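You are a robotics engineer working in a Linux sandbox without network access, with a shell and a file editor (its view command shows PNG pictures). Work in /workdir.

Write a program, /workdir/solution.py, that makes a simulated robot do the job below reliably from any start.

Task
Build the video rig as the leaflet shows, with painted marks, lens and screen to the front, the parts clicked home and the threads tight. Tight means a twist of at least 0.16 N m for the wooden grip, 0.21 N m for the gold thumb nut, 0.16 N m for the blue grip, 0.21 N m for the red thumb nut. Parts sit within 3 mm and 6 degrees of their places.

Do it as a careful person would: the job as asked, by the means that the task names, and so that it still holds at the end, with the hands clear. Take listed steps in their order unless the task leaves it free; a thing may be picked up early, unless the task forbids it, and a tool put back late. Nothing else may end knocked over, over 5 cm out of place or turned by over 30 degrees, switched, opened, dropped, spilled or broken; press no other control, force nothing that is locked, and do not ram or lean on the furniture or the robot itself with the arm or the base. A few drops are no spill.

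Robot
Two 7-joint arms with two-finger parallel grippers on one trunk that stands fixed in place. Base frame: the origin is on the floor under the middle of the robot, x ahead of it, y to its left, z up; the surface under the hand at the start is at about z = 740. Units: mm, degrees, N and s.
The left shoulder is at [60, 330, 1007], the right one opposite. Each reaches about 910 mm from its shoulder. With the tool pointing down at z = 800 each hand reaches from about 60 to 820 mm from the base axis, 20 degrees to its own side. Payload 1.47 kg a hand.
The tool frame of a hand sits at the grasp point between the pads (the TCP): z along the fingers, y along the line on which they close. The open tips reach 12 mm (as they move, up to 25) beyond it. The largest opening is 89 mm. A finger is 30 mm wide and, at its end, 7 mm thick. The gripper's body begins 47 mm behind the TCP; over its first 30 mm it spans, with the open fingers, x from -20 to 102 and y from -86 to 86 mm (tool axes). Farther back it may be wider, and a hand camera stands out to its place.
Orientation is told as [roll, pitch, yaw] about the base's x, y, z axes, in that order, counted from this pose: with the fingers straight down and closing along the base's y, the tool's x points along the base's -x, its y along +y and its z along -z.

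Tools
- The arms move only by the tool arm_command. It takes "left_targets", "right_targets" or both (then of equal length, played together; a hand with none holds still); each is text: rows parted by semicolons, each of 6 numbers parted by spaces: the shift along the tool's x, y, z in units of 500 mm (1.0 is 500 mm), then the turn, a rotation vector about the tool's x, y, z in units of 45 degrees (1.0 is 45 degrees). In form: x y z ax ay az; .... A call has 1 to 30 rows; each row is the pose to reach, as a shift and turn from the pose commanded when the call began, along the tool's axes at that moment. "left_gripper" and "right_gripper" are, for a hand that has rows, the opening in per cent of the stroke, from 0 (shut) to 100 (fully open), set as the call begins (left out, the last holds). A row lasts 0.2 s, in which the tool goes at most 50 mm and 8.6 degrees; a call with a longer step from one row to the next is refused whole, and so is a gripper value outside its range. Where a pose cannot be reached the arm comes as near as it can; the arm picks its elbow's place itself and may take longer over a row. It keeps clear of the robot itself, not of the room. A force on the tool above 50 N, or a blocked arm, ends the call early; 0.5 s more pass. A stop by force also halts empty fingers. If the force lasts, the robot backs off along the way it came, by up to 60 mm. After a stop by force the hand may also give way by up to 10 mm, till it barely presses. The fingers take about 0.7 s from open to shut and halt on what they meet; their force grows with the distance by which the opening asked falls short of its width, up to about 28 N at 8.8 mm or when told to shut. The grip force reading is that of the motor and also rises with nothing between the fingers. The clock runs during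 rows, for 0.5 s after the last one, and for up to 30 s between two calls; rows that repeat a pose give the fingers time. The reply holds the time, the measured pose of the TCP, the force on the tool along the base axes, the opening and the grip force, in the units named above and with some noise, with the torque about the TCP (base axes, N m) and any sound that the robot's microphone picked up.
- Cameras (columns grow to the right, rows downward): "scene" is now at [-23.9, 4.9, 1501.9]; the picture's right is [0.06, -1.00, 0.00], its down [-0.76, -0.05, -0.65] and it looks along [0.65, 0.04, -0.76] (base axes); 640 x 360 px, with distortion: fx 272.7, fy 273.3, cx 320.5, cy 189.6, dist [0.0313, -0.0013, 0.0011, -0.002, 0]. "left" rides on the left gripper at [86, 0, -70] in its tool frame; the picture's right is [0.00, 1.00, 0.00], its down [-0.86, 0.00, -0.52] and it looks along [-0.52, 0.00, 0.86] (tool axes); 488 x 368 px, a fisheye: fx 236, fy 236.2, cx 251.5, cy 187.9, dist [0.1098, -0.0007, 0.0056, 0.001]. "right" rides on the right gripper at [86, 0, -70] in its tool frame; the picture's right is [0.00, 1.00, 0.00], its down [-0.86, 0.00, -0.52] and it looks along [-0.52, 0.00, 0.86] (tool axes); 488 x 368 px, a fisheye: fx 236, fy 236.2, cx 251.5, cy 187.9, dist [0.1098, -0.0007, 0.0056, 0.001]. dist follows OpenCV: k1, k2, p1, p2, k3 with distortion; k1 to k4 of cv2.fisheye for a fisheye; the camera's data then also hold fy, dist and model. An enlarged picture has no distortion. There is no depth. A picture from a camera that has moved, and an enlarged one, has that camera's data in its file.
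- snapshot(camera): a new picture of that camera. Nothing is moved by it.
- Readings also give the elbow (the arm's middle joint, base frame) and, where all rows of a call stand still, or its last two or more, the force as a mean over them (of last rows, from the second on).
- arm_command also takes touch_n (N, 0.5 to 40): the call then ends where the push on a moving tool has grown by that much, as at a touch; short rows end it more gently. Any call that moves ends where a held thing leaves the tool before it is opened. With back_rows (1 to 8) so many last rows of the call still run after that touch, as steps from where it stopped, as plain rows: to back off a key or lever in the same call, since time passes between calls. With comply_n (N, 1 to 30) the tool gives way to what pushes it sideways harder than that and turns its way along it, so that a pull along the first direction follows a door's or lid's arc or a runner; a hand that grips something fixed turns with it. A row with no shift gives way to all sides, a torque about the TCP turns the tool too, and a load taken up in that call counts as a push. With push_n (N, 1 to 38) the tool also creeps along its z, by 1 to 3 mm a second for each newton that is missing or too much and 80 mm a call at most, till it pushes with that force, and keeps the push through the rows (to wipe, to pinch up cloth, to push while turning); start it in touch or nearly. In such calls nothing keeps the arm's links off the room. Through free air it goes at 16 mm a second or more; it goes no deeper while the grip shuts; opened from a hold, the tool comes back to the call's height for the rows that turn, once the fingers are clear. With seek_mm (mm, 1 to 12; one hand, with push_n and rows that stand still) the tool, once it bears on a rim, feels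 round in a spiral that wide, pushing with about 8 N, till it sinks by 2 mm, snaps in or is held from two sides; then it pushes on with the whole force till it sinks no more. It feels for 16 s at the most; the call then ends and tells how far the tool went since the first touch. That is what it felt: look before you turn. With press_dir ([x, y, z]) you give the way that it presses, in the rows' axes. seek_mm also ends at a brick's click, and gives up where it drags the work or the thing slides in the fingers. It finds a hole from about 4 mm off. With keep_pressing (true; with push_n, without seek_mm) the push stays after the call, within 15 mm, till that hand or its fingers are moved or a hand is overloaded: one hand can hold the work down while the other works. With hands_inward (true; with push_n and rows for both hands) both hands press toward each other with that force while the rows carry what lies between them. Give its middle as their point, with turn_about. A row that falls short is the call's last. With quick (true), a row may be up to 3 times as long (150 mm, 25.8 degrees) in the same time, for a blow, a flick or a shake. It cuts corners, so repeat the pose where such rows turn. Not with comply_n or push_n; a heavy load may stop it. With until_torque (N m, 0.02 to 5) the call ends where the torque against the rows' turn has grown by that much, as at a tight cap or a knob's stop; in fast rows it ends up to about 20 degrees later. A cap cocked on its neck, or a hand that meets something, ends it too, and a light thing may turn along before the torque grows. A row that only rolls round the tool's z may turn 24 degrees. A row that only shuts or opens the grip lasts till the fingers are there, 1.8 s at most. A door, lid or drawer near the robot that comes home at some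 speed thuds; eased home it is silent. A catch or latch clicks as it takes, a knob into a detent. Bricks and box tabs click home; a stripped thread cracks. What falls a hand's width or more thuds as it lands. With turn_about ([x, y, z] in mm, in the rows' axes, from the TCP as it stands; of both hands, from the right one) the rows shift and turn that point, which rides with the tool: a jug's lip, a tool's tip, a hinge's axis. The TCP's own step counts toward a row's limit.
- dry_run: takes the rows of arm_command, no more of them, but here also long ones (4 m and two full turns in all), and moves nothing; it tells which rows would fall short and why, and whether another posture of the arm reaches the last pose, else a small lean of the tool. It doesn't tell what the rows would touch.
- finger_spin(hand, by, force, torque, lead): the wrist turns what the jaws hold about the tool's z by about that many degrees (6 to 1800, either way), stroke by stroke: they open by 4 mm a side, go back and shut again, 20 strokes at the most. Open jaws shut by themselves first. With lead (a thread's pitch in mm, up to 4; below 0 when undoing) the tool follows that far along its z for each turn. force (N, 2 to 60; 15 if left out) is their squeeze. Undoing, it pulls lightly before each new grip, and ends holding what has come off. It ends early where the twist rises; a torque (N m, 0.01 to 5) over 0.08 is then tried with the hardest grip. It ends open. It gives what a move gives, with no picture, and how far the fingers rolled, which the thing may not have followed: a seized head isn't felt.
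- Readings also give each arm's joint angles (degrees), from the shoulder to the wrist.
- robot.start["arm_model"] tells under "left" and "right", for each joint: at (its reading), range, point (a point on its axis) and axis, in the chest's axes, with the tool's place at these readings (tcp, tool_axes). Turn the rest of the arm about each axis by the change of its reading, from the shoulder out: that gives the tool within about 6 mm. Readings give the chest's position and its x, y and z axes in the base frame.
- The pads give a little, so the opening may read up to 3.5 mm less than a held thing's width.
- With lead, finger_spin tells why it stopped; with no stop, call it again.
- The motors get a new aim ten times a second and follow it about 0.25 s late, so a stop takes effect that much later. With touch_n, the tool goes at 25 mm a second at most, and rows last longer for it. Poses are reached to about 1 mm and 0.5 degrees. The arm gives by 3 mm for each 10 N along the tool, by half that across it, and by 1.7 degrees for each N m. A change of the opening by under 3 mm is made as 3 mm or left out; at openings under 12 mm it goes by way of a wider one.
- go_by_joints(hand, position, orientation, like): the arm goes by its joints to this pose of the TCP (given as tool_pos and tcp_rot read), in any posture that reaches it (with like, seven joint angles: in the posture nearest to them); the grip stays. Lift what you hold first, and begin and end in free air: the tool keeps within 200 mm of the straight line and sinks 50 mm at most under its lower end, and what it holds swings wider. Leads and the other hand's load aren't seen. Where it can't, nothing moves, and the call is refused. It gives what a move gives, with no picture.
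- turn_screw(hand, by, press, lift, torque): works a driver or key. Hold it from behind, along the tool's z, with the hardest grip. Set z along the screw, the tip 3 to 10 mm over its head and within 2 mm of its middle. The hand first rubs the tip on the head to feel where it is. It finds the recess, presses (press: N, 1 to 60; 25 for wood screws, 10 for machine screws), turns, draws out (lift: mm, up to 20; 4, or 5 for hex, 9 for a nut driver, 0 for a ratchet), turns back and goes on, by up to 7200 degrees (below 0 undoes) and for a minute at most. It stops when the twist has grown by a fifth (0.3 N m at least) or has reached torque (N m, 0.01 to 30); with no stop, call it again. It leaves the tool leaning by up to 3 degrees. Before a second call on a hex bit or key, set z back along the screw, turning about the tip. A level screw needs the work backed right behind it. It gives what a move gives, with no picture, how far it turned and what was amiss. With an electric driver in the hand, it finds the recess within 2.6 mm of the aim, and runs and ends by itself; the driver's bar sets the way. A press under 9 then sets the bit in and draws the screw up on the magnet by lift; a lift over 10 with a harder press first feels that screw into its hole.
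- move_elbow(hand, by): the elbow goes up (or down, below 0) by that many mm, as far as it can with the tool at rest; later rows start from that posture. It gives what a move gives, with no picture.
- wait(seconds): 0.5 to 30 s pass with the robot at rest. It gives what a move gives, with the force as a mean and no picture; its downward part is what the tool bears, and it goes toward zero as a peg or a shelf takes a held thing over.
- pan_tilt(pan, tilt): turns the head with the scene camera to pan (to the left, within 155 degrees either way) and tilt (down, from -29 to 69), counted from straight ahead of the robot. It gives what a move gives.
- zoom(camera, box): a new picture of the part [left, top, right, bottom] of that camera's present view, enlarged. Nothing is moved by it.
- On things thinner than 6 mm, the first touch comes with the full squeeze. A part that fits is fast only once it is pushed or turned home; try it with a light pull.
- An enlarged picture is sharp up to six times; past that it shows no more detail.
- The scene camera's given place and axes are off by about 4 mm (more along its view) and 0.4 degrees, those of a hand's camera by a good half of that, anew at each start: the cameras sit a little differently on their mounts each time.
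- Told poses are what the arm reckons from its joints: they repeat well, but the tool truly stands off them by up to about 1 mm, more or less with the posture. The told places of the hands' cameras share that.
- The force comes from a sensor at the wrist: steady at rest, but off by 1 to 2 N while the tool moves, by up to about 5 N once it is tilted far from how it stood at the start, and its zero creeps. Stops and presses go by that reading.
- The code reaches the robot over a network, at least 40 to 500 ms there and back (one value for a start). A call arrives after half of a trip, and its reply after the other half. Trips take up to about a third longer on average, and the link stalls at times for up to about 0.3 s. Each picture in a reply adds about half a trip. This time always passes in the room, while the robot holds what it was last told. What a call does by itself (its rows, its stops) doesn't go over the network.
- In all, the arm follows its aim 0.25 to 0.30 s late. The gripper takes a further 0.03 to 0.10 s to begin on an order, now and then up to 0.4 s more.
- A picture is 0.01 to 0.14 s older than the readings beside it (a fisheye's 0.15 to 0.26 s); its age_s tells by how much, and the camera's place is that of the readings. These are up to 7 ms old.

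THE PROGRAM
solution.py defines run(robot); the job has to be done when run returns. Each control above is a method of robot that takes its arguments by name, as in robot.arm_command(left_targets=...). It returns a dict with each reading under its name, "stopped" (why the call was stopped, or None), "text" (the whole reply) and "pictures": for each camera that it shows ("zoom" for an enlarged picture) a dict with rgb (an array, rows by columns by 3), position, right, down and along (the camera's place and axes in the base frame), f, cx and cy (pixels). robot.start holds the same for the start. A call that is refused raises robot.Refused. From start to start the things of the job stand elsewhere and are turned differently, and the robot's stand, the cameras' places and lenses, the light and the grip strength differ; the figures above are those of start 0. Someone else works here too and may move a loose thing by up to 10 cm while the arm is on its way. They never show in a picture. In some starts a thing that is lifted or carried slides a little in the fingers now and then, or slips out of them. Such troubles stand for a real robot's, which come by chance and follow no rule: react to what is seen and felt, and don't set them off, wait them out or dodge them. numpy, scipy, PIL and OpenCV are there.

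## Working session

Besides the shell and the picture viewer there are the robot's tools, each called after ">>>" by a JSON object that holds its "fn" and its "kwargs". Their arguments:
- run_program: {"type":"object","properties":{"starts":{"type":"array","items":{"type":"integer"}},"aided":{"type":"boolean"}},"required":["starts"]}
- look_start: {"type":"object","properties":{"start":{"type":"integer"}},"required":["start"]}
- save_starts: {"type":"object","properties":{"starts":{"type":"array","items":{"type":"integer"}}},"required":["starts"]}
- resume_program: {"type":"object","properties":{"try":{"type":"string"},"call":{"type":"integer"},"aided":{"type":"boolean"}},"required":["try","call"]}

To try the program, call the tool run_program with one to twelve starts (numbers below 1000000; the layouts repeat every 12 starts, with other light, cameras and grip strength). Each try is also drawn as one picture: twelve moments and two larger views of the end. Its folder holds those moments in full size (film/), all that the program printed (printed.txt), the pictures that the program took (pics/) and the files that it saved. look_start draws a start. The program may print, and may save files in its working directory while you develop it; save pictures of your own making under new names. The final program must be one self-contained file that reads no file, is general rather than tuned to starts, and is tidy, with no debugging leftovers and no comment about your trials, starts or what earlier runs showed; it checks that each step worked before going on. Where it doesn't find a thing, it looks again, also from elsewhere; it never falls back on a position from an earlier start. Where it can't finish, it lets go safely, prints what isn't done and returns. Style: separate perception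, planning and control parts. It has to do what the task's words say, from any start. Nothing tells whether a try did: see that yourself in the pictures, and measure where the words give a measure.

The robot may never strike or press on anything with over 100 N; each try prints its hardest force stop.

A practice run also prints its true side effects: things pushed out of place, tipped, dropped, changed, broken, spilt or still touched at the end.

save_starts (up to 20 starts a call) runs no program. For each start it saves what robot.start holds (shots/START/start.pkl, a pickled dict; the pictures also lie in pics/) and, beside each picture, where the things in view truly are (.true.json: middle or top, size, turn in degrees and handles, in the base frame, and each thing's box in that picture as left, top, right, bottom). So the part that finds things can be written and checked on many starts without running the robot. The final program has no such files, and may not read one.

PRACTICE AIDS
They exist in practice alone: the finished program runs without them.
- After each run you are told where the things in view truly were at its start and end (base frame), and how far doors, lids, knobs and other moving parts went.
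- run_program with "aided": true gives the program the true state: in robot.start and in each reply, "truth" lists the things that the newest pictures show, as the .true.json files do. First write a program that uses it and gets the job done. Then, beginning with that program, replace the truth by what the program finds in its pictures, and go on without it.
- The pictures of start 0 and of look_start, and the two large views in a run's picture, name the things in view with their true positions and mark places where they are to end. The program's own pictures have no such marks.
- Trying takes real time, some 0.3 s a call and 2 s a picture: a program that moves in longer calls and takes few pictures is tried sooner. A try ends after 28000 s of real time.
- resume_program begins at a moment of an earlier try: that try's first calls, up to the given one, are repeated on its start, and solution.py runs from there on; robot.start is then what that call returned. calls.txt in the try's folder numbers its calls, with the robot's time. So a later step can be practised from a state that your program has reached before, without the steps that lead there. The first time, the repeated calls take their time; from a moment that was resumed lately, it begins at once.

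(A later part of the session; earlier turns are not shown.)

View /workdir/v/b1.jpg

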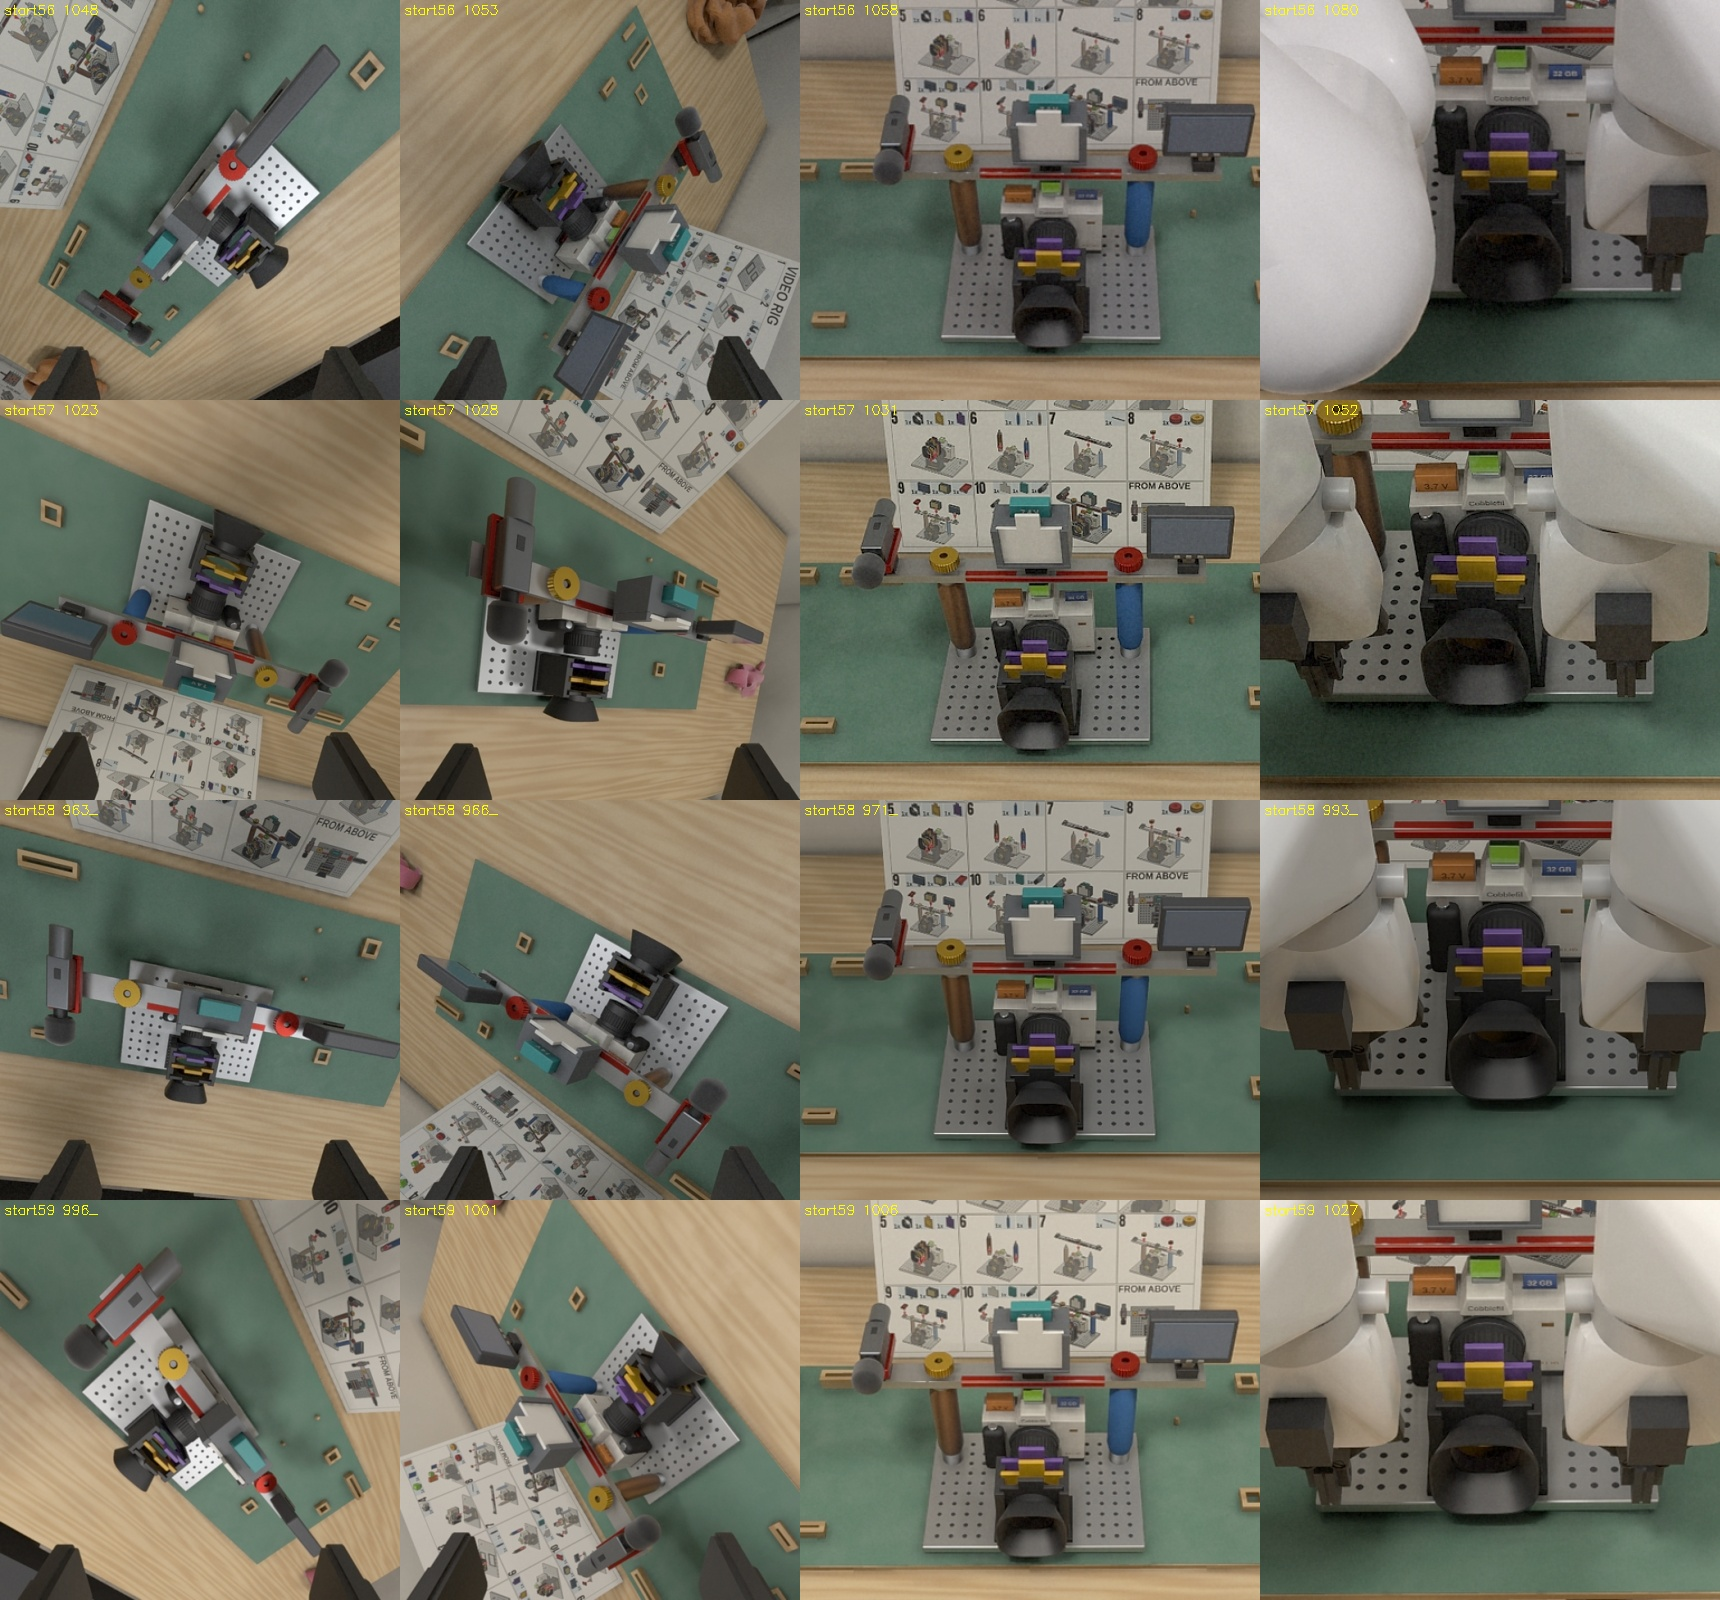

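View /workdir/v/b2.jpg

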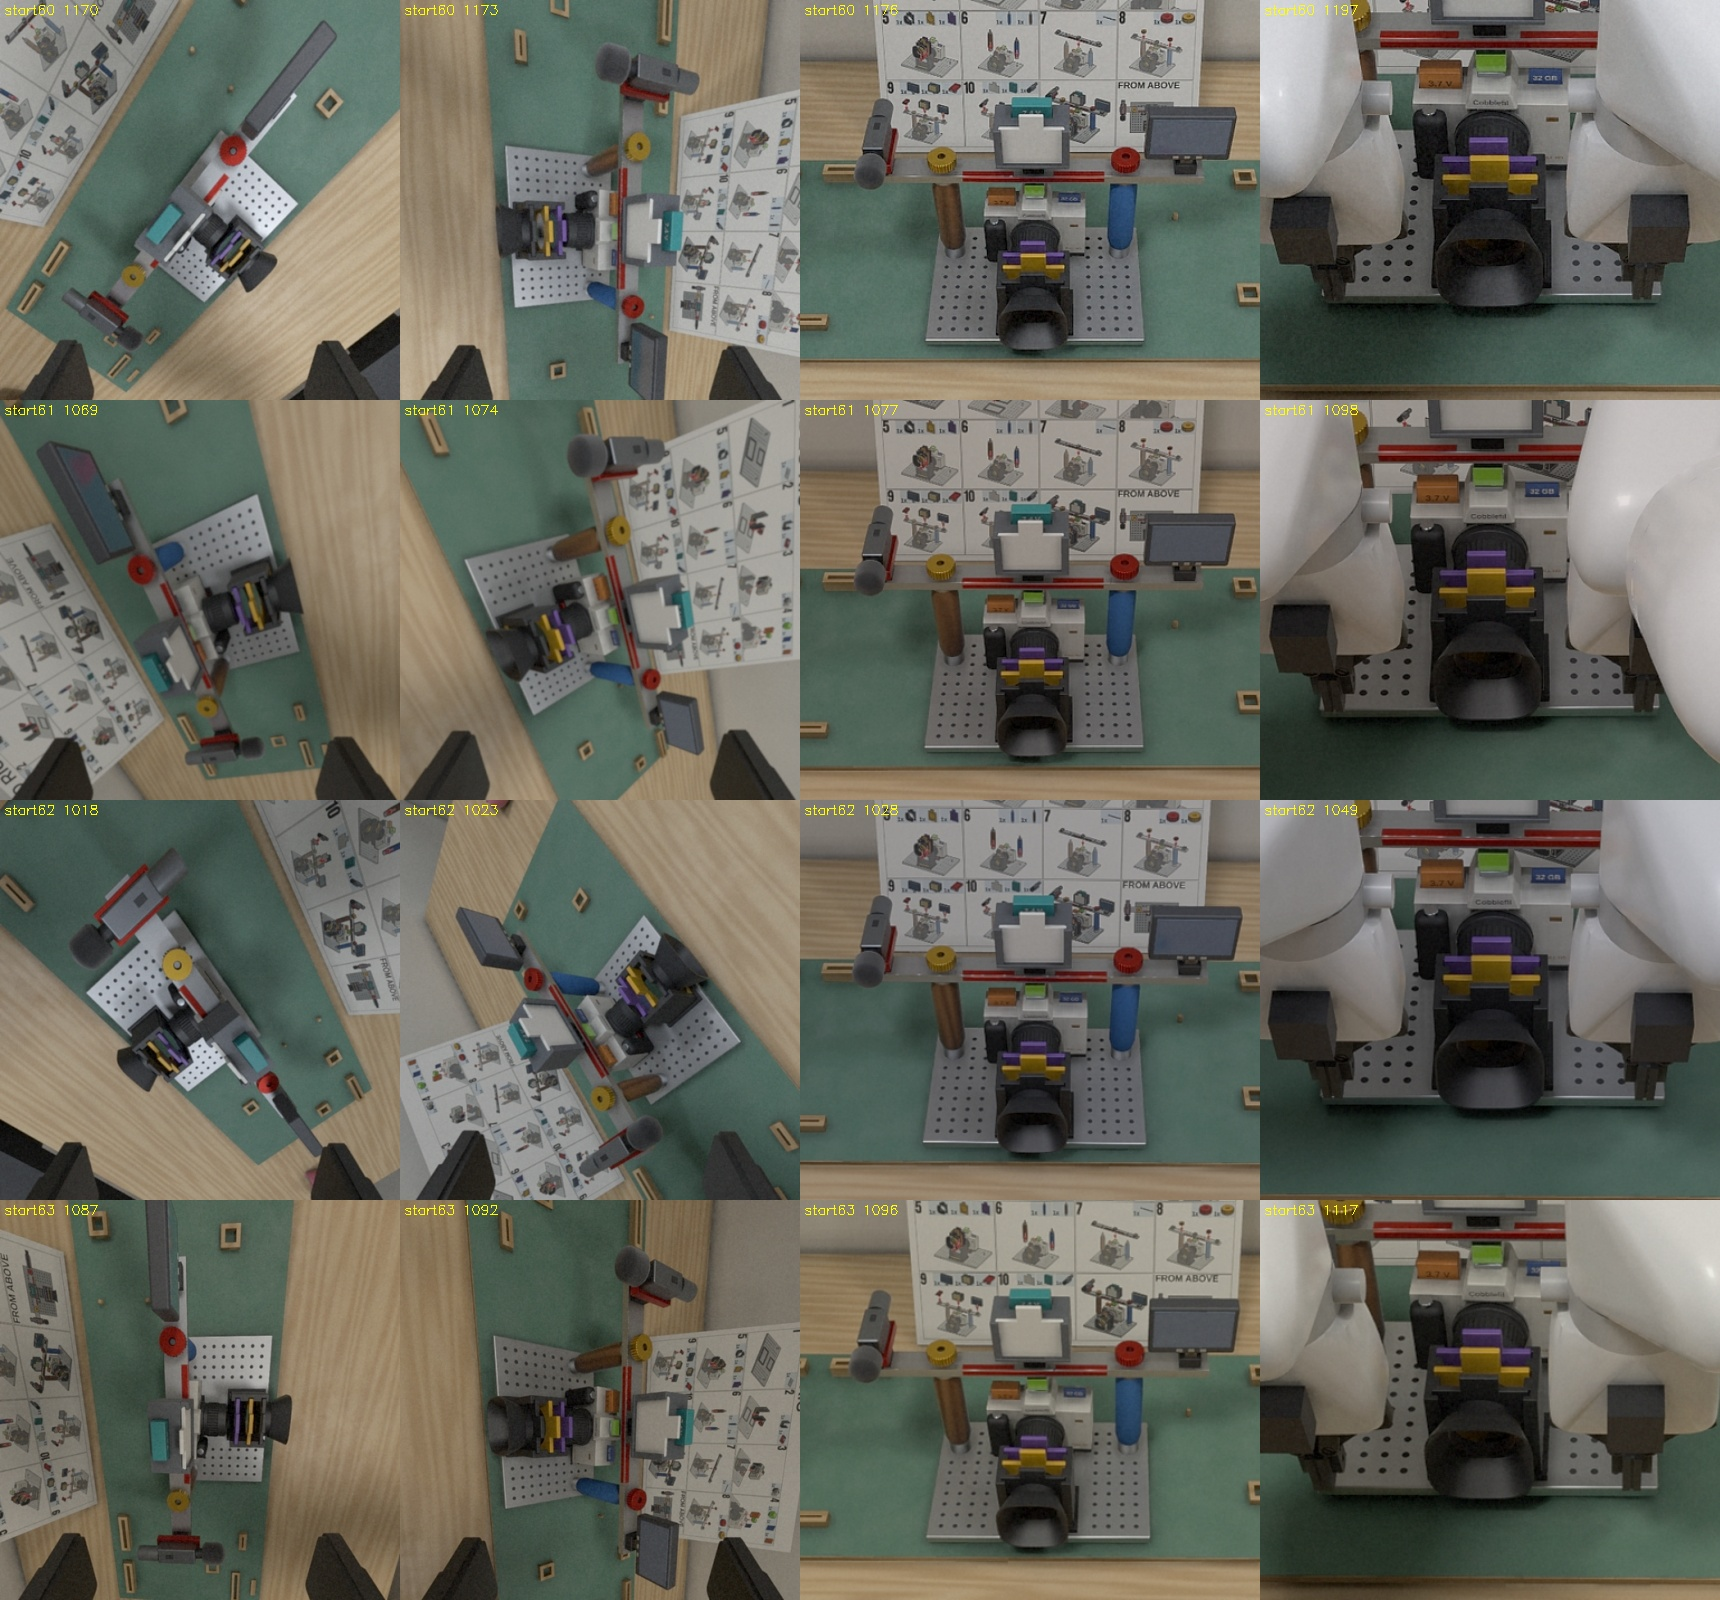

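View /workdir/v/m.jpg

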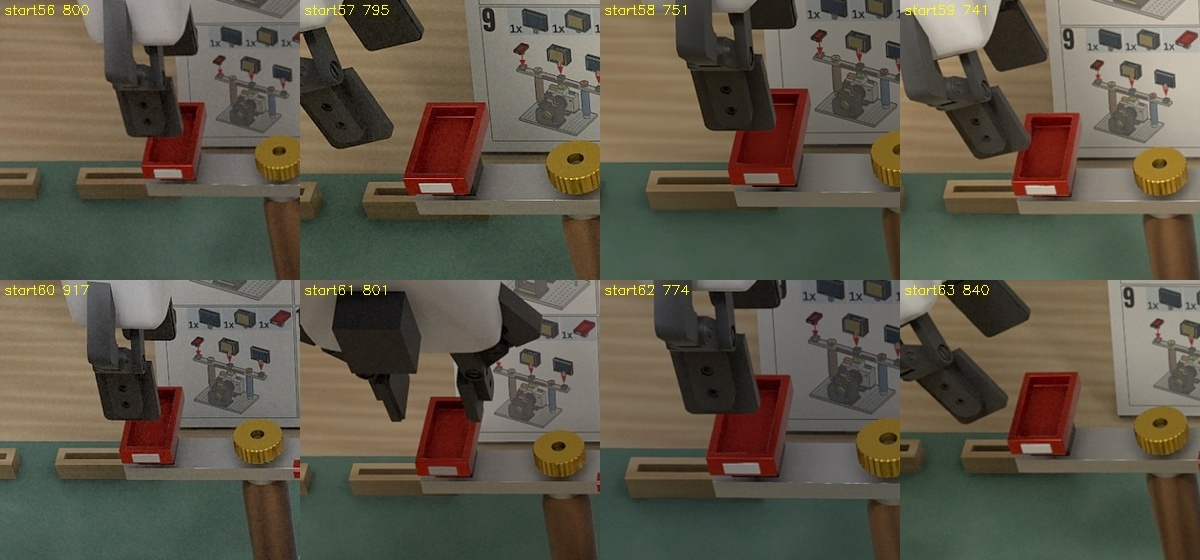

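View /workdir/runs/037_start60/film.png

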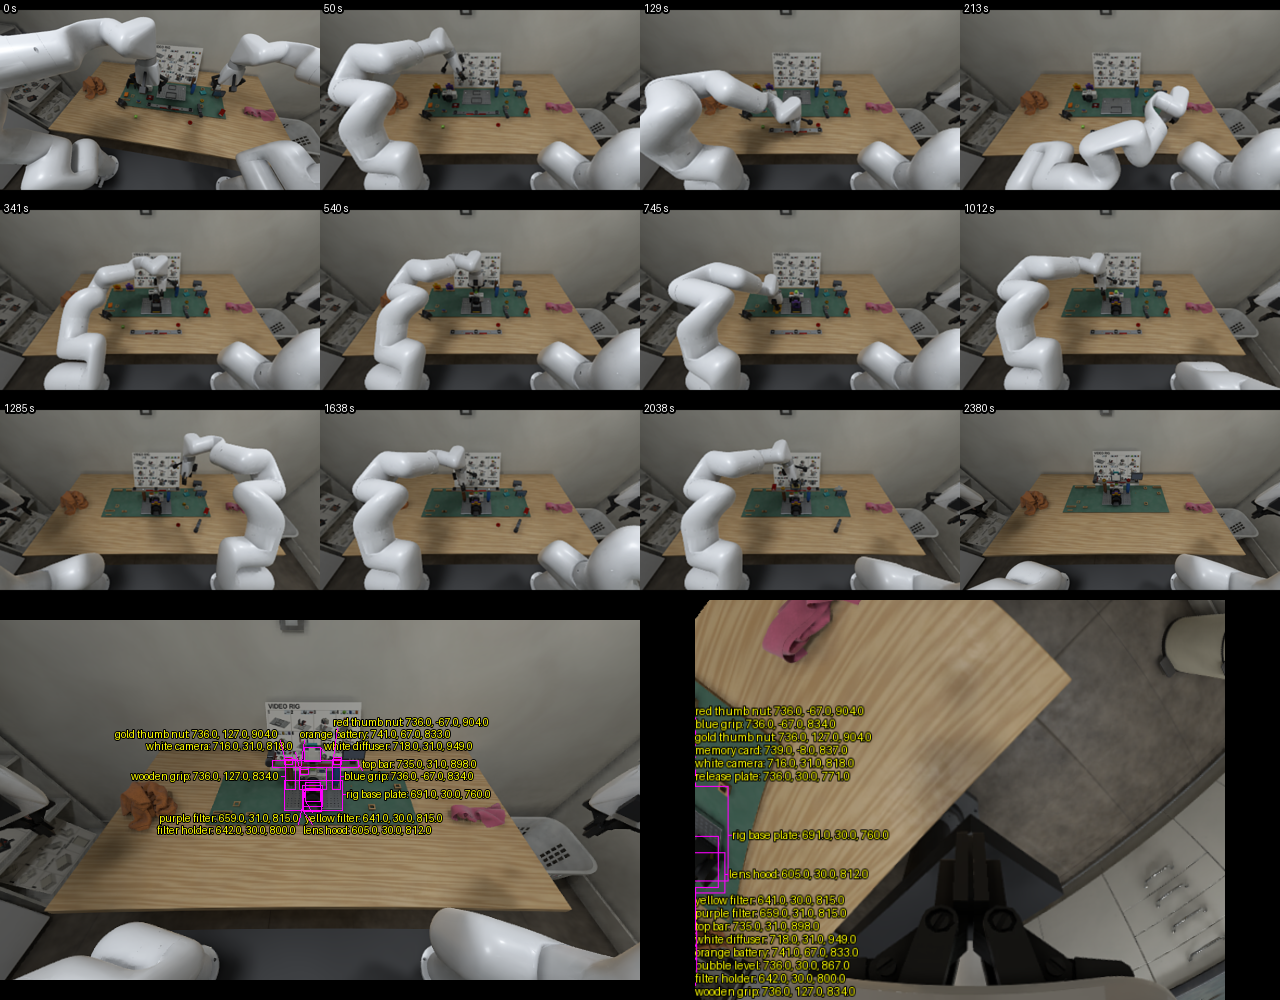

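```bash
cd /workdir && cmp solution.py runs/037_start63/solution.py && echo identical; sed -n 1,40p solution.py; echo ...; grep -nE "open\(|np\.load|pickle|imwrite|imread|truth|debug|TODO|trial|\bprint\(|sleep" solution.py; echo; grep -nE "^\s*#|  # " solution.py | grep -v "# ====" | cut -c1-170 | head -120
```

```text
identical
"""Builds the video rig of the leaflet with two arms.

The file has five parts: geometry and part models, perception, planning, control, and the job itself.
Units are mm, N and degrees; a pose is a 4 x 4 matrix. Every part's own frame is the base frame as the
part sits in the finished rig: the front is -x, and z = 0 is its lowest face.
"""
import copy
import itertools
import os
import re
from contextlib import suppress
from dataclasses import dataclass, field, replace
from functools import cached_property, lru_cache, partial

os.environ.setdefault("OPENBLAS_NUM_THREADS", "1")

import cv2
import numpy as np
from scipy.optimize import least_squares
from scipy.spatial import ConvexHull, cKDTree
from scipy.spatial.transform import Rotation

cv2.setNumThreads(1)

X, Y, Z = np.eye(3)
HANDS = ("left", "right")


class Trouble(Exception):
    """A step did not work out; the caller may look again and retry."""


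SETBACKS = Trouble, ValueError, LookupError, cv2.error      # a fit that breaks down on odd pictures is retried too


# ======================================================================================================
# Geometry
# ======================================================================================================

def unit(v):
...
3108:                print(f"Setback with the {part.name}: {trouble}.")
3454:        print("Nothing is built: the base plate was not found.")
3460:        print(f"Gave up: {trouble}.")
3462:        print("Not done: the base plate is not back in its place.")
3464:    print(f"Not done: {', '.join(missing)}." if missing else "The rig is built.")

33:SETBACKS = Trouble, ValueError, LookupError, cv2.error      # a fit that breaks down on odd pictures is retried too
37:# Geometry
277:# The kit
416:    seat: tuple = (0, 0, 0)     # its place in the parent's frame
417:    entry: float = 0.0          # how far it goes into or over its parent
418:    joint: str = "click"        # "click", "thread" or "slide"
419:    turns: int = 1              # in how many turns about z it looks the same
420:    press: tuple = ()           # the point on its top where it is pressed home
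421:    mark: tuple = None          # the box of the mark on its front, its colour (None: any contrast) and its share of the box
422:    tight: float = 0.0          # the twist that its thread needs
423:    travel: float = 0.0         # how far its thread draws it down
424:    tender: tuple = ()          # faces (axis, place) that are not to be gripped
425:    give: float = 0.4           # the pads bear on what lies this near to a face
426:    fixed: bool = False         # it is always found upright
538:# The robot's build
541:DOWN = np.diag([-1.0, 1.0, -1.0])       # the tool's axes at roll, pitch and yaw 0
604:# Perception: pictures, and fitting models to their edges
616:    cast = None     # its camera's usual exposure and colour cast, once that is known
681:    pictures: tuple = ()        # those taken of it since it last moved
721:        self.doubt = self.spread        # what is left of the spread after a fit
722:        self.support = 0.0              # the share of its lines that the pictures show
723:        self.seen = 0.0                 # the length of its lines that were in view
802:# Perception: finding things
805:# Brightness, redness and blueness on a log scale; then how much brightness, saturation and hue vary.
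865:        self.novelty = np.minimum(np.minimum(mat, wood), 25).astype(np.float16)     # how unlike the ground
881:            least = np.clip(5 * novelty - 150, -100, -35)       # something else may just stand in front
1209:    quality: float      # near 1 if colours and lines agree throughout
1210:    area: float         # how much of its colours was in view
1357:# Perception: keeping track of things
1499:# Planning: what is known, and how much room there is
1513:    rig: dict                   # the things built in so far, by part; the base plate comes first
1514:    loose: dict                 # the parts that lie about, as far as their places are known
1516:    clutter: np.ndarray         # points on stands and unknown things
1517:    site: np.ndarray            # the base plate's pose for the build
1518:    lost: dict = field(default_factory=dict)    # the parts that have gone astray, as they were last known
1627:# Planning: paths
1741:# Planning: grasps and regrasps
1747:THIN, WAFER = 6.0, 3.0      # parts thinner than this are taken by their edges when they lie flat
1748:JUT = 11.5                  # how far a wafer is put over the mat's edge
1963:    onward: "Transfer" = None   # set if the other hand takes the part over in the air
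2109:        self.last_legs = [[], []]       # by the hand that gives
2348:# Control
2788:SHALLOW = 9.0               # in joints less deep than this, the catch begins right at the mouth
2789:CATCH = 22.0                # in deeper ones it may begin this far above the seat
2795:# The job
2800:BUILD_X = 592.0             # the base plate is drawn this near, so that both arms reach the top of the rig
2801:LENIENCE = 0.33             # for a second try, when a part's colours have not been recognised
2802:TORQUE_MARGIN = 1.5         # threads are tightened this much beyond what they need
2884:        self.marks = {}             # how sure it is, for each part, which way its mark faces
2885:        self.fast = set()           # the parts that have clicked home or been screwed tight
2886:        self.pull_out = set()       # the parts that sit badly and have to be put in anew
2887:        self.not_at_seat = set()    # the lost parts that have been looked for at their seats
2888:        self.shunned = []           # grasps that failed, as hand and tool pose
2889:        self.vain_drags = 0         # how often in a row a part has stayed where it was when it was to be drawn away
2892:    # ---- Looking
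3044:    # ---- Moving loose parts
3192:    # ---- Moving the base plate
3234:    # ---- Building
```

>>> {"fn": "run_program", "kwargs": {"starts": [1064,2065,3066,4067,5068,6069,7070,8071,9072,10073,11074,12075]}}

```text
start 1064: the program did not end by itself; ended at 91 s after 59 calls; force stops 0; side effects: none; picture: runs/038_start1064/film.png
truly, at the start (base frame, mm): rig base plate middle [695.0, 30.0, 760.0], turned -90.0 degrees; yellow filter middle [780.0, 380.0, 794.0], turned -90.0 degrees; purple filter middle [780.0, 270.0, 794.0], turned -90.0 degrees; lens hood middle [600.0, 404.0, 788.0], turned -114.0 degrees; top bar middle [472.0, 66.0, 758.0], turned -70.0 degrees; white diffuser middle [780.0, -345.0, 779.0], turned -90.0 degrees; release plate middle [600.0, 200.0, 758.0], turned -90.0 degrees; white camera middle [715.0, 252.0, 791.0], turned -90.0 degrees; orange battery middle [486.0, 425.0, 753.0], turned 106.0 degrees; memory card middle [540.0, 280.0, 764.0], turned -90.0 degrees; bubble level middle [426.0, 352.0, 751.0], turned 108.0 degrees; filter holder middle [677.0, 451.0, 772.0], turned -81.0 degrees; wooden grip middle [710.0, -191.0, 763.0], turned -101.0 degrees; gold thumb nut middle [646.0, -399.0, 749.0], turned 126.0 degrees; blue grip middle [767.0, -160.0, 763.0], turned -123.0 degrees; red thumb nut middle [549.0, -337.0, 755.0], turned 77.0 degrees
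truly, at the end (base frame, mm): rig base plate middle [695.0, 30.0, 760.0], turned -90.0 degrees; yellow filter middle [780.0, 380.0, 794.0], turned -90.0 degrees; purple filter middle [780.0, 270.0, 794.0], turned -90.0 degrees; lens hood middle [600.0, 404.0, 788.0], turned -114.0 degrees; top bar middle [472.0, 66.0, 758.0], turned -70.0 degrees; white diffuser middle [780.0, -345.0, 779.0], turned -90.0 degrees; release plate middle [600.0, 200.0, 758.0], turned -90.0 degrees; white camera middle [715.0, 252.0, 791.0], turned -90.0 degrees; orange battery middle [486.0, 425.0, 753.0], turned 106.0 degrees; memory card middle [540.0, 280.0, 764.0], turned -90.0 degrees; bubble level middle [426.0, 352.0, 751.0], turned 108.0 degrees; filter holder middle [677.0, 451.0, 772.0], turned -81.0 degrees; wooden grip middle [710.0, -191.0, 763.0], turned -101.0 degrees; gold thumb nut middle [646.0, -399.0, 749.0], turned 126.0 degrees; blue grip middle [767.0, -160.0, 763.0], turned -123.0 degrees; red thumb nut middle [549.0, -337.0, 755.0], turned 77.0 degrees

start 2065: the simulator could not run this start; take another

start 3066: the program ran to its end; ended at 2809 s after 939 calls; force stops 0; side effects: none; picture: runs/038_start3066/film.png
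truly, at the start (base frame, mm): rig base plate middle [695.0, 30.0, 760.0], turned -90.0 degrees; yellow filter middle [780.0, 380.0, 794.0], turned -90.0 degrees; purple filter middle [780.0, 270.0, 794.0], turned -90.0 degrees; lens hood middle [362.0, 296.0, 760.0], turned -63.0 degrees; top bar middle [435.0, 91.0, 756.0], turned 66.0 degrees; white diffuser middle [780.0, -345.0, 779.0], turned -90.0 degrees; release plate middle [600.0, 200.0, 758.0], turned -90.0 degrees; white camera middle [670.0, 255.0, 791.0], turned -90.0 degrees; orange battery middle [628.0, 422.0, 755.0], turned -63.0 degrees; memory card middle [540.0, 280.0, 764.0], turned -90.0 degrees; bubble level middle [601.0, 327.0, 759.0], turned -106.0 degrees; filter holder middle [698.0, 417.0, 774.0], turned 13.0 degrees; wooden grip middle [780.0, -140.0, 821.0], turned -90.0 degrees; gold thumb nut middle [635.0, -135.0, 755.0], turned -90.0 degrees; blue grip middle [705.0, -140.0, 821.0], turned -90.0 degrees; red thumb nut middle [502.0, -210.0, 755.0], turned 146.0 degrees
truly, at the end (base frame, mm): rig base plate middle [691.0, 31.0, 760.0], turned -90.0 degrees; yellow filter middle [640.0, 31.0, 815.0], turned -90.0 degrees; purple filter middle [659.0, 31.0, 815.0], turned -90.0 degrees; lens hood middle [605.0, 30.0, 812.0], turned -90.0 degrees; top bar middle [735.0, 31.0, 898.0], turned -90.0 degrees; white diffuser middle [718.0, 31.0, 949.0], turned -90.0 degrees; release plate middle [736.0, 31.0, 771.0], turned -90.0 degrees; white camera middle [716.0, 31.0, 818.0], turned -90.0 degrees; orange battery middle [740.0, 68.0, 833.0], turned -90.0 degrees; memory card middle [740.0, -7.0, 837.0], turned -91.0 degrees; bubble level middle [736.0, 31.0, 867.0], turned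 -180.0 degrees; filter holder middle [642.0, 31.0, 800.0], turned -90.0 degrees; wooden grip middle [736.0, 128.0, 834.0], turned 74.0 degrees; gold thumb nut middle [736.0, 128.0, 904.0], turned 7.0 degrees; blue grip middle [736.0, -66.0, 834.0], turned 22.0 degrees; red thumb nut middle [736.0, -66.0, 904.0], turned -172.0 degrees
The rig is built.

start 4067: the program ran to its end; ended at 3031 s after 1018 calls; force stops 0; side effects: none; picture: runs/038_start4067/film.png
truly, at the start (base frame, mm): rig base plate middle [695.0, 30.0, 760.0], turned -90.0 degrees; yellow filter middle [780.0, 380.0, 794.0], turned -90.0 degrees; purple filter middle [780.0, 270.0, 794.0], turned -90.0 degrees; lens hood middle [482.0, 367.0, 786.0], turned 151.0 degrees; top bar middle [525.0, 30.0, 759.0], turned -90.0 degrees; white diffuser middle [780.0, -345.0, 779.0], turned -90.0 degrees; release plate middle [600.0, 200.0, 758.0], turned -90.0 degrees; white camera middle [670.0, 255.0, 791.0], turned -90.0 degrees; orange battery middle [573.0, 310.0, 755.0], turned 37.0 degrees; memory card middle [540.0, 280.0, 764.0], turned -90.0 degrees; bubble level middle [600.0, 408.0, 759.0], turned -134.0 degrees; filter holder middle [696.0, 436.0, 774.0], turned 110.0 degrees; wooden grip middle [780.0, -140.0, 821.0], turned -90.0 degrees; gold thumb nut middle [635.0, -135.0, 755.0], turned -90.0 degrees; blue grip middle [694.0, -165.0, 763.0], turned 94.0 degrees; red thumb nut middle [514.0, -248.0, 755.0], turned -158.0 degrees
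truly, at the end (base frame, mm): rig base plate middle [690.0, 31.0, 760.0], turned -90.0 degrees; yellow filter middle [640.0, 31.0, 815.0], turned -90.0 degrees; purple filter middle [658.0, 31.0, 815.0], turned -90.0 degrees; lens hood middle [604.0, 32.0, 812.0], turned -90.0 degrees; top bar middle [735.0, 31.0, 898.0], turned -90.0 degrees; white diffuser middle [718.0, 31.0, 949.0], turned -90.0 degrees; release plate middle [735.0, 31.0, 771.0], turned -90.0 degrees; white camera middle [715.0, 31.0, 818.0], turned -90.0 degrees; orange battery middle [739.0, 68.0, 833.0], turned 90.0 degrees; memory card middle [739.0, -7.0, 837.0], turned -90.0 degrees; bubble level middle [735.0, 31.0, 867.0], turned -180.0 degrees; filter holder middle [641.0, 31.0, 800.0], turned -90.0 degrees; wooden grip middle [735.0, 128.0, 834.0], turned 39.0 degrees; gold thumb nut middle [735.0, 128.0, 904.0], turned 21.0 degrees; blue grip middle [735.0, -66.0, 834.0], turned 84.0 degrees; red thumb nut middle [735.0, -66.0, 904.0], turned -71.0 degrees
The rig is built.

start 5068: the program ran to its end; ended at 3171 s after 1178 calls; force stops 0; side effects: none; picture: runs/038_start5068/film.png
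truly, at the start (base frame, mm): rig base plate middle [695.0, -20.0, 760.0], turned -90.0 degrees; yellow filter middle [780.0, 330.0, 794.0], turned -90.0 degrees; purple filter middle [780.0, 220.0, 794.0], turned -90.0 degrees; lens hood middle [353.0, 284.0, 760.0], turned -28.0 degrees; top bar middle [525.0, -20.0, 759.0], turned -90.0 degrees; white diffuser middle [780.0, -395.0, 779.0], turned -90.0 degrees; release plate middle [600.0, 150.0, 758.0], turned -90.0 degrees; white camera middle [670.0, 205.0, 791.0], turned -90.0 degrees; orange battery middle [390.0, 215.0, 747.0], turned -133.0 degrees; memory card middle [540.0, 230.0, 764.0], turned -90.0 degrees; bubble level middle [626.0, 333.0, 759.0], turned 46.0 degrees; filter holder middle [719.0, 319.0, 774.0], turned -112.0 degrees; wooden grip middle [692.0, -233.0, 763.0], turned -160.0 degrees; gold thumb nut middle [629.0, -447.0, 752.0], turned -39.0 degrees; blue grip middle [764.0, -206.0, 763.0], turned 75.0 degrees; red thumb nut middle [502.0, -266.0, 755.0], turned -112.0 degrees
truly, at the end (base frame, mm): rig base plate middle [691.0, -19.0, 760.0], turned -90.0 degrees; yellow filter middle [639.0, -25.0, 820.0], turned -89.0 degrees; purple filter middle [657.0, -25.0, 820.0], turned -89.0 degrees; lens hood middle [604.0, -25.0, 815.0], turned -89.0 degrees; top bar middle [736.0, -18.0, 898.0], turned -90.0 degrees; white diffuser middle [719.0, -17.0, 949.0], turned -90.0 degrees; release plate middle [736.0, -19.0, 771.0], turned -90.0 degrees; white camera middle [716.0, -19.0, 818.0], turned -90.0 degrees; orange battery middle [740.0, 18.0, 834.0], turned -90.0 degrees; memory card middle [740.0, -57.0, 837.0], turned -90.0 degrees; bubble level middle [736.0, -19.0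, 867.0], turned 90.0 degrees; filter holder middle [641.0, -23.0, 805.0], turned -89.0 degrees; wooden grip middle [736.0, 78.0, 834.0], turned 31.0 degrees; gold thumb nut middle [736.0, 78.0, 904.0], turned 30.0 degrees; blue grip middle [737.0, -116.0, 834.0], turned -178.0 degrees; red thumb nut middle [737.0, -116.0, 904.0], turned -74.0 degrees
Setback with the bubble level: it slipped out of the fingers.
Setback with the wooden grip: the hand was stopped: stopped in row 7 (right hand): the held thing left the tool; the commanded pose is now the measured one.
Setback with the monitor: it does not go in.
The rig is built.

start 6069: the program ran to its end; ended at 2597 s after 902 calls; force stops 0; side effects: none; picture: runs/038_start6069/film.png
truly, at the start (base frame, mm): rig base plate middle [690.0, 118.0, 760.0], turned -90.0 degrees; yellow filter middle [774.0, 468.0, 794.0], turned -90.0 degrees; purple filter middle [775.0, 358.0, 794.0], turned -90.0 degrees; lens hood middle [482.0, 388.0, 784.0], turned 77.0 degrees; top bar middle [438.0, 134.0, 757.0], turned -57.0 degrees; white diffuser middle [775.0, -257.0, 779.0], turned -90.0 degrees; release plate middle [595.0, 288.0, 758.0], turned -90.0 degrees; white camera middle [691.0, 354.0, 791.0], turned -74.0 degrees; orange battery middle [522.0, 488.0, 770.0], turned -82.0 degrees; memory card middle [535.0, 368.0, 764.0], turned -90.0 degrees; bubble level middle [364.0, 454.0, 751.0], turned -144.0 degrees; filter holder middle [658.0, 491.0, 774.0], turned 178.0 degrees; wooden grip middle [775.0, -52.0, 821.0], turned -90.0 degrees; gold thumb nut middle [630.0, -47.0, 755.0], turned -90.0 degrees; blue grip middle [682.0, -52.0, 821.0], turned -178.0 degrees; red thumb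 nut middle [604.0, -121.0, 755.0], turned 84.0 degrees
truly, at the end (base frame, mm): rig base plate middle [684.0, 118.0, 760.0], turned -90.0 degrees; yellow filter middle [634.0, 118.0, 815.0], turned -91.0 degrees; purple filter middle [652.0, 119.0, 815.0], turned -91.0 degrees; lens hood middle [598.0, 118.0, 812.0], turned -91.0 degrees; top bar middle [729.0, 117.0, 898.0], turned -91.0 degrees; white diffuser middle [712.0, 118.0, 949.0], turned -92.0 degrees; release plate middle [729.0, 118.0, 771.0], turned -90.0 degrees; white camera middle [709.0, 117.0, 818.0], turned -89.0 degrees; orange battery middle [732.0, 155.0, 833.0], turned 91.0 degrees; memory card middle [733.0, 80.0, 837.0], turned -89.0 degrees; bubble level middle [729.0, 118.0, 867.0], turned -179.0 degrees; filter holder middle [635.0, 118.0, 800.0], turned -91.0 degrees; wooden grip middle [730.0, 215.0, 834.0], turned 124.0 degrees; gold thumb nut middle [730.0, 215.0, 904.0], turned 18.0 degrees; blue grip middle [728.0, 21.0, 834.0], turned -79.0 degrees; red thumb nut middle [728.0, 21.0, 904.0], turned -174.0 degrees
The rig is built.

start 7070: the program ran to its end; ended at 3118 s after 1161 calls; force stops 0; side effects: none; picture: runs/038_start7070/film.png
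truly, at the start (base frame, mm): rig base plate middle [695.0, 30.0, 760.0], turned -90.0 degrees; yellow filter middle [780.0, 380.0, 794.0], turned -90.0 degrees; purple filter middle [780.0, 270.0, 794.0], turned -90.0 degrees; lens hood middle [532.0, 395.0, 791.0], turned -90.0 degrees; top bar middle [410.0, 44.0, 751.0], turned 86.0 degrees; white diffuser middle [780.0, -345.0, 779.0], turned -90.0 degrees; release plate middle [733.0, 358.0, 758.0], turned 66.0 degrees; white camera middle [632.0, 259.0, 791.0], turned 167.0 degrees; orange battery middle [387.0, 413.0, 747.0], turned 102.0 degrees; memory card middle [540.0, 280.0, 764.0], turned -90.0 degrees; bubble level middle [618.0, 406.0, 759.0], turned -96.0 degrees; filter holder middle [698.0, 458.0, 773.0], turned 4.0 degrees; wooden grip middle [746.0, -133.0, 821.0], turned 52.0 degrees; gold thumb nut middle [640.0, -262.0, 755.0], turned 29.0 degrees; blue grip middle [694.0, -120.0, 763.0], turned 111.0 degrees; red thumb nut middle [603.0, -150.0, 755.0], turned -70.0 degrees
truly, at the end (base frame, mm): rig base plate middle [692.0, 31.0, 760.0], turned -90.0 degrees; yellow filter middle [642.0, 31.0, 815.0], turned -91.0 degrees; purple filter middle [659.0, 31.0, 815.0], turned -91.0 degrees; lens hood middle [606.0, 32.0, 812.0], turned -91.0 degrees; top bar middle [736.0, 31.0, 898.0], turned -90.0 degrees; white diffuser middle [719.0, 31.0, 949.0], turned -90.0 degrees; release plate middle [736.0, 31.0, 771.0], turned -90.0 degrees; white camera middle [716.0, 31.0, 818.0], turned -90.0 degrees; orange battery middle [741.0, 68.0, 833.0], turned 89.0 degrees; memory card middle [740.0, -7.0, 837.0], turned -91.0 degrees; bubble level middle [736.0, 31.0, 867.0], turned -90.0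 degrees; filter holder middle [643.0, 31.0, 800.0], turned -91.0 degrees; wooden grip middle [737.0, 127.0, 834.0], turned -106.0 degrees; gold thumb nut middle [737.0, 127.0, 904.0], turned 173.0 degrees; blue grip middle [736.0, -66.0, 834.0], turned 34.0 degrees; red thumb nut middle [736.0, -67.0, 904.0], turned -15.0 degrees
Setback with the camera: the fingers met something on their way in.
Setback with the blue grip: it slipped out of the fingers.
Setback with the diffuser: it slipped out of the fingers.
The rig is built.

start 8071: the simulator could not run this start; take another

start 9072: the program ran to its end; ended at 2835 s after 1021 calls; force stops 0; side effects: none; picture: runs/038_start9072/film.png
truly, at the start (base frame, mm): rig base plate middle [695.0, 30.0, 760.0], turned -90.0 degrees; yellow filter middle [780.0, 380.0, 794.0], turned -90.0 degrees; purple filter middle [780.0, 270.0, 794.0], turned -90.0 degrees; lens hood middle [486.0, 397.0, 786.0], turned 67.0 degrees; top bar middle [525.0, 30.0, 759.0], turned -90.0 degrees; white diffuser middle [780.0, -345.0, 779.0], turned -90.0 degrees; release plate middle [600.0, 200.0, 758.0], turned -90.0 degrees; white camera middle [670.0, 255.0, 791.0], turned -90.0 degrees; orange battery middle [601.0, 404.0, 755.0], turned 99.0 degrees; memory card middle [540.0, 280.0, 764.0], turned -90.0 degrees; bubble level middle [404.0, 264.0, 751.0], turned 101.0 degrees; filter holder middle [717.0, 389.0, 774.0], turned -86.0 degrees; wooden grip middle [780.0, -140.0, 821.0], turned -90.0 degrees; gold thumb nut middle [634.0, -222.0, 755.0], turned 169.0 degrees; blue grip middle [705.0, -140.0, 821.0], turned -90.0 degrees; red thumb nut middle [421.0, -131.0, 747.0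], turned -100.0 degrees
truly, at the end (base frame, mm): rig base plate middle [692.0, 30.0, 760.0], turned -90.0 degrees; yellow filter middle [641.0, 31.0, 815.0], turned -90.0 degrees; purple filter middle [659.0, 31.0, 815.0], turned -90.0 degrees; lens hood middle [606.0, 31.0, 812.0], turned -90.0 degrees; top bar middle [736.0, 30.0, 898.0], turned -91.0 degrees; white diffuser middle [719.0, 30.0, 949.0], turned -91.0 degrees; release plate middle [737.0, 30.0, 771.0], turned -90.0 degrees; white camera middle [717.0, 30.0, 818.0], turned -90.0 degrees; orange battery middle [741.0, 67.0, 833.0], turned 90.0 degrees; memory card middle [741.0, -8.0, 837.0], turned -91.0 degrees; bubble level middle [737.0, 30.0, 867.0], turned 90.0 degrees; filter holder middle [643.0, 30.0, 800.0], turned -90.0 degrees; wooden grip middle [737.0, 127.0, 834.0], turned 52.0 degrees; gold thumb nut middle [737.0, 127.0, 904.0], turned -98.0 degrees; blue grip middle [737.0, -67.0, 834.0], turned 16.0 degrees; red thumb nut middle [737.0, -67.0, 904.0], turned -40.0 degrees
Setback with the mic mount: it cannot be lined up in this grasp.
The rig is built.

start 10073: the simulator could not run this start; take another

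start 11074: the program did not end by itself; ended at 82 s after 59 calls; force stops 0; side effects: none; picture: runs/038_start11074/film.png
truly, at the start (base frame, mm): rig base plate middle [695.0, 30.0, 760.0], turned -90.0 degrees; yellow filter middle [780.0, 380.0, 794.0], turned -90.0 degrees; purple filter middle [780.0, 270.0, 794.0], turned -90.0 degrees; lens hood middle [607.0, 419.0, 788.0], turned -91.0 degrees; top bar middle [426.0, 115.0, 751.0], turned 103.0 degrees; white diffuser middle [780.0, -345.0, 779.0], turned -90.0 degrees; release plate middle [600.0, 200.0, 758.0], turned -90.0 degrees; white camera middle [670.0, 255.0, 791.0], turned -90.0 degrees; orange battery middle [582.0, 302.0, 755.0], turned -104.0 degrees; memory card middle [540.0, 280.0, 764.0], turned -90.0 degrees; bubble level middle [370.0, 382.0, 751.0], turned 39.0 degrees; filter holder middle [715.0, 425.0, 774.0], turned 120.0 degrees; wooden grip middle [780.0, -140.0, 821.0], turned -90.0 degrees; gold thumb nut middle [635.0, -135.0, 755.0], turned -90.0 degrees; blue grip middle [705.0, -140.0, 821.0], turned -90.0 degrees; red thumb nut middle [589.0, -162.0, 755.0], turned -159.0 degrees
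truly, at the end (base frame, mm): rig base plate middle [695.0, 30.0, 760.0], turned -90.0 degrees; yellow filter middle [780.0, 380.0, 794.0], turned -90.0 degrees; purple filter middle [780.0, 270.0, 794.0], turned -90.0 degrees; lens hood middle [607.0, 419.0, 788.0], turned -91.0 degrees; top bar middle [426.0, 115.0, 751.0], turned 103.0 degrees; white diffuser middle [780.0, -345.0, 779.0], turned -90.0 degrees; release plate middle [600.0, 200.0, 758.0], turned -90.0 degrees; white camera middle [670.0, 255.0, 791.0], turned -90.0 degrees; orange battery middle [582.0, 302.0, 755.0], turned -104.0 degrees; memory card middle [540.0, 280.0, 764.0], turned -90.0 degrees; bubble level middle [370.0, 382.0, 751.0], turned 39.0 degrees; filter holder middle [715.0, 425.0, 774.0], turned 120.0 degrees; wooden grip middle [780.0, -140.0, 821.0], turned -90.0 degrees; gold thumb nut middle [635.0, -135.0, 755.0], turned -90.0 degrees; blue grip middle [705.0, -140.0, 821.0], turned -90.0 degrees; red thumb nut middle [589.0, -162.0, 755.0], turned -159.0 degrees

start 12075: the program ran to its end; ended at 2539 s after 912 calls; force stops 0; side effects: none; picture: runs/038_start12075/film.png
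truly, at the start (base frame, mm): rig base plate middle [695.0, 80.0, 760.0], turned -90.0 degrees; yellow filter middle [780.0, 430.0, 794.0], turned -90.0 degrees; purple filter middle [780.0, 320.0, 794.0], turned -90.0 degrees; lens hood middle [603.0, 467.0, 788.0], turned 114.0 degrees; top bar middle [464.0, 128.0, 756.0], turned 98.0 degrees; white diffuser middle [780.0, -295.0, 779.0], turned -90.0 degrees; release plate middle [600.0, 250.0, 758.0], turned -90.0 degrees; white camera middle [670.0, 305.0, 791.0], turned -90.0 degrees; orange battery middle [567.0, 378.0, 755.0], turned 6.0 degrees; memory card middle [540.0, 330.0, 764.0], turned -90.0 degrees; bubble level middle [395.0, 341.0, 751.0], turned -158.0 degrees; filter holder middle [690.0, 445.0, 787.0], turned -90.0 degrees; wooden grip middle [780.0, -90.0, 821.0], turned -90.0 degrees; gold thumb nut middle [635.0, -85.0, 755.0], turned -90.0 degrees; blue grip middle [705.0, -90.0, 821.0], turned -90.0 degrees; red thumb nut middle [521.0, -133.0, 755.0], turned 23.0 degrees
truly, at the end (base frame, mm): rig base plate middle [692.0, 80.0, 760.0], turned -90.0 degrees; yellow filter middle [641.0, 81.0, 815.0], turned -90.0 degrees; purple filter middle [659.0, 81.0, 815.0], turned -90.0 degrees; lens hood middle [605.0, 81.0, 812.0], turned -90.0 degrees; top bar middle [736.0, 79.0, 898.0], turned -91.0 degrees; white diffuser middle [719.0, 79.0, 949.0], turned -91.0 degrees; release plate middle [737.0, 80.0, 771.0], turned -90.0 degrees; white camera middle [717.0, 80.0, 818.0], turned -91.0 degrees; orange battery middle [741.0, 117.0, 833.0], turned -91.0 degrees; memory card middle [740.0, 42.0, 837.0], turned -91.0 degrees; bubble level middle [737.0, 80.0, 867.0], turned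 -180.0 degrees; filter holder middle [642.0, 81.0, 800.0], turned -90.0 degrees; wooden grip middle [737.0, 177.0, 834.0], turned 60.0 degrees; gold thumb nut middle [737.0, 177.0, 904.0], turned 7.0 degrees; blue grip middle [736.0, -17.0, 834.0], turned 14.0 degrees; red thumb nut middle [736.0, -17.0, 904.0], turned 131.0 degrees
The rig is built.
```

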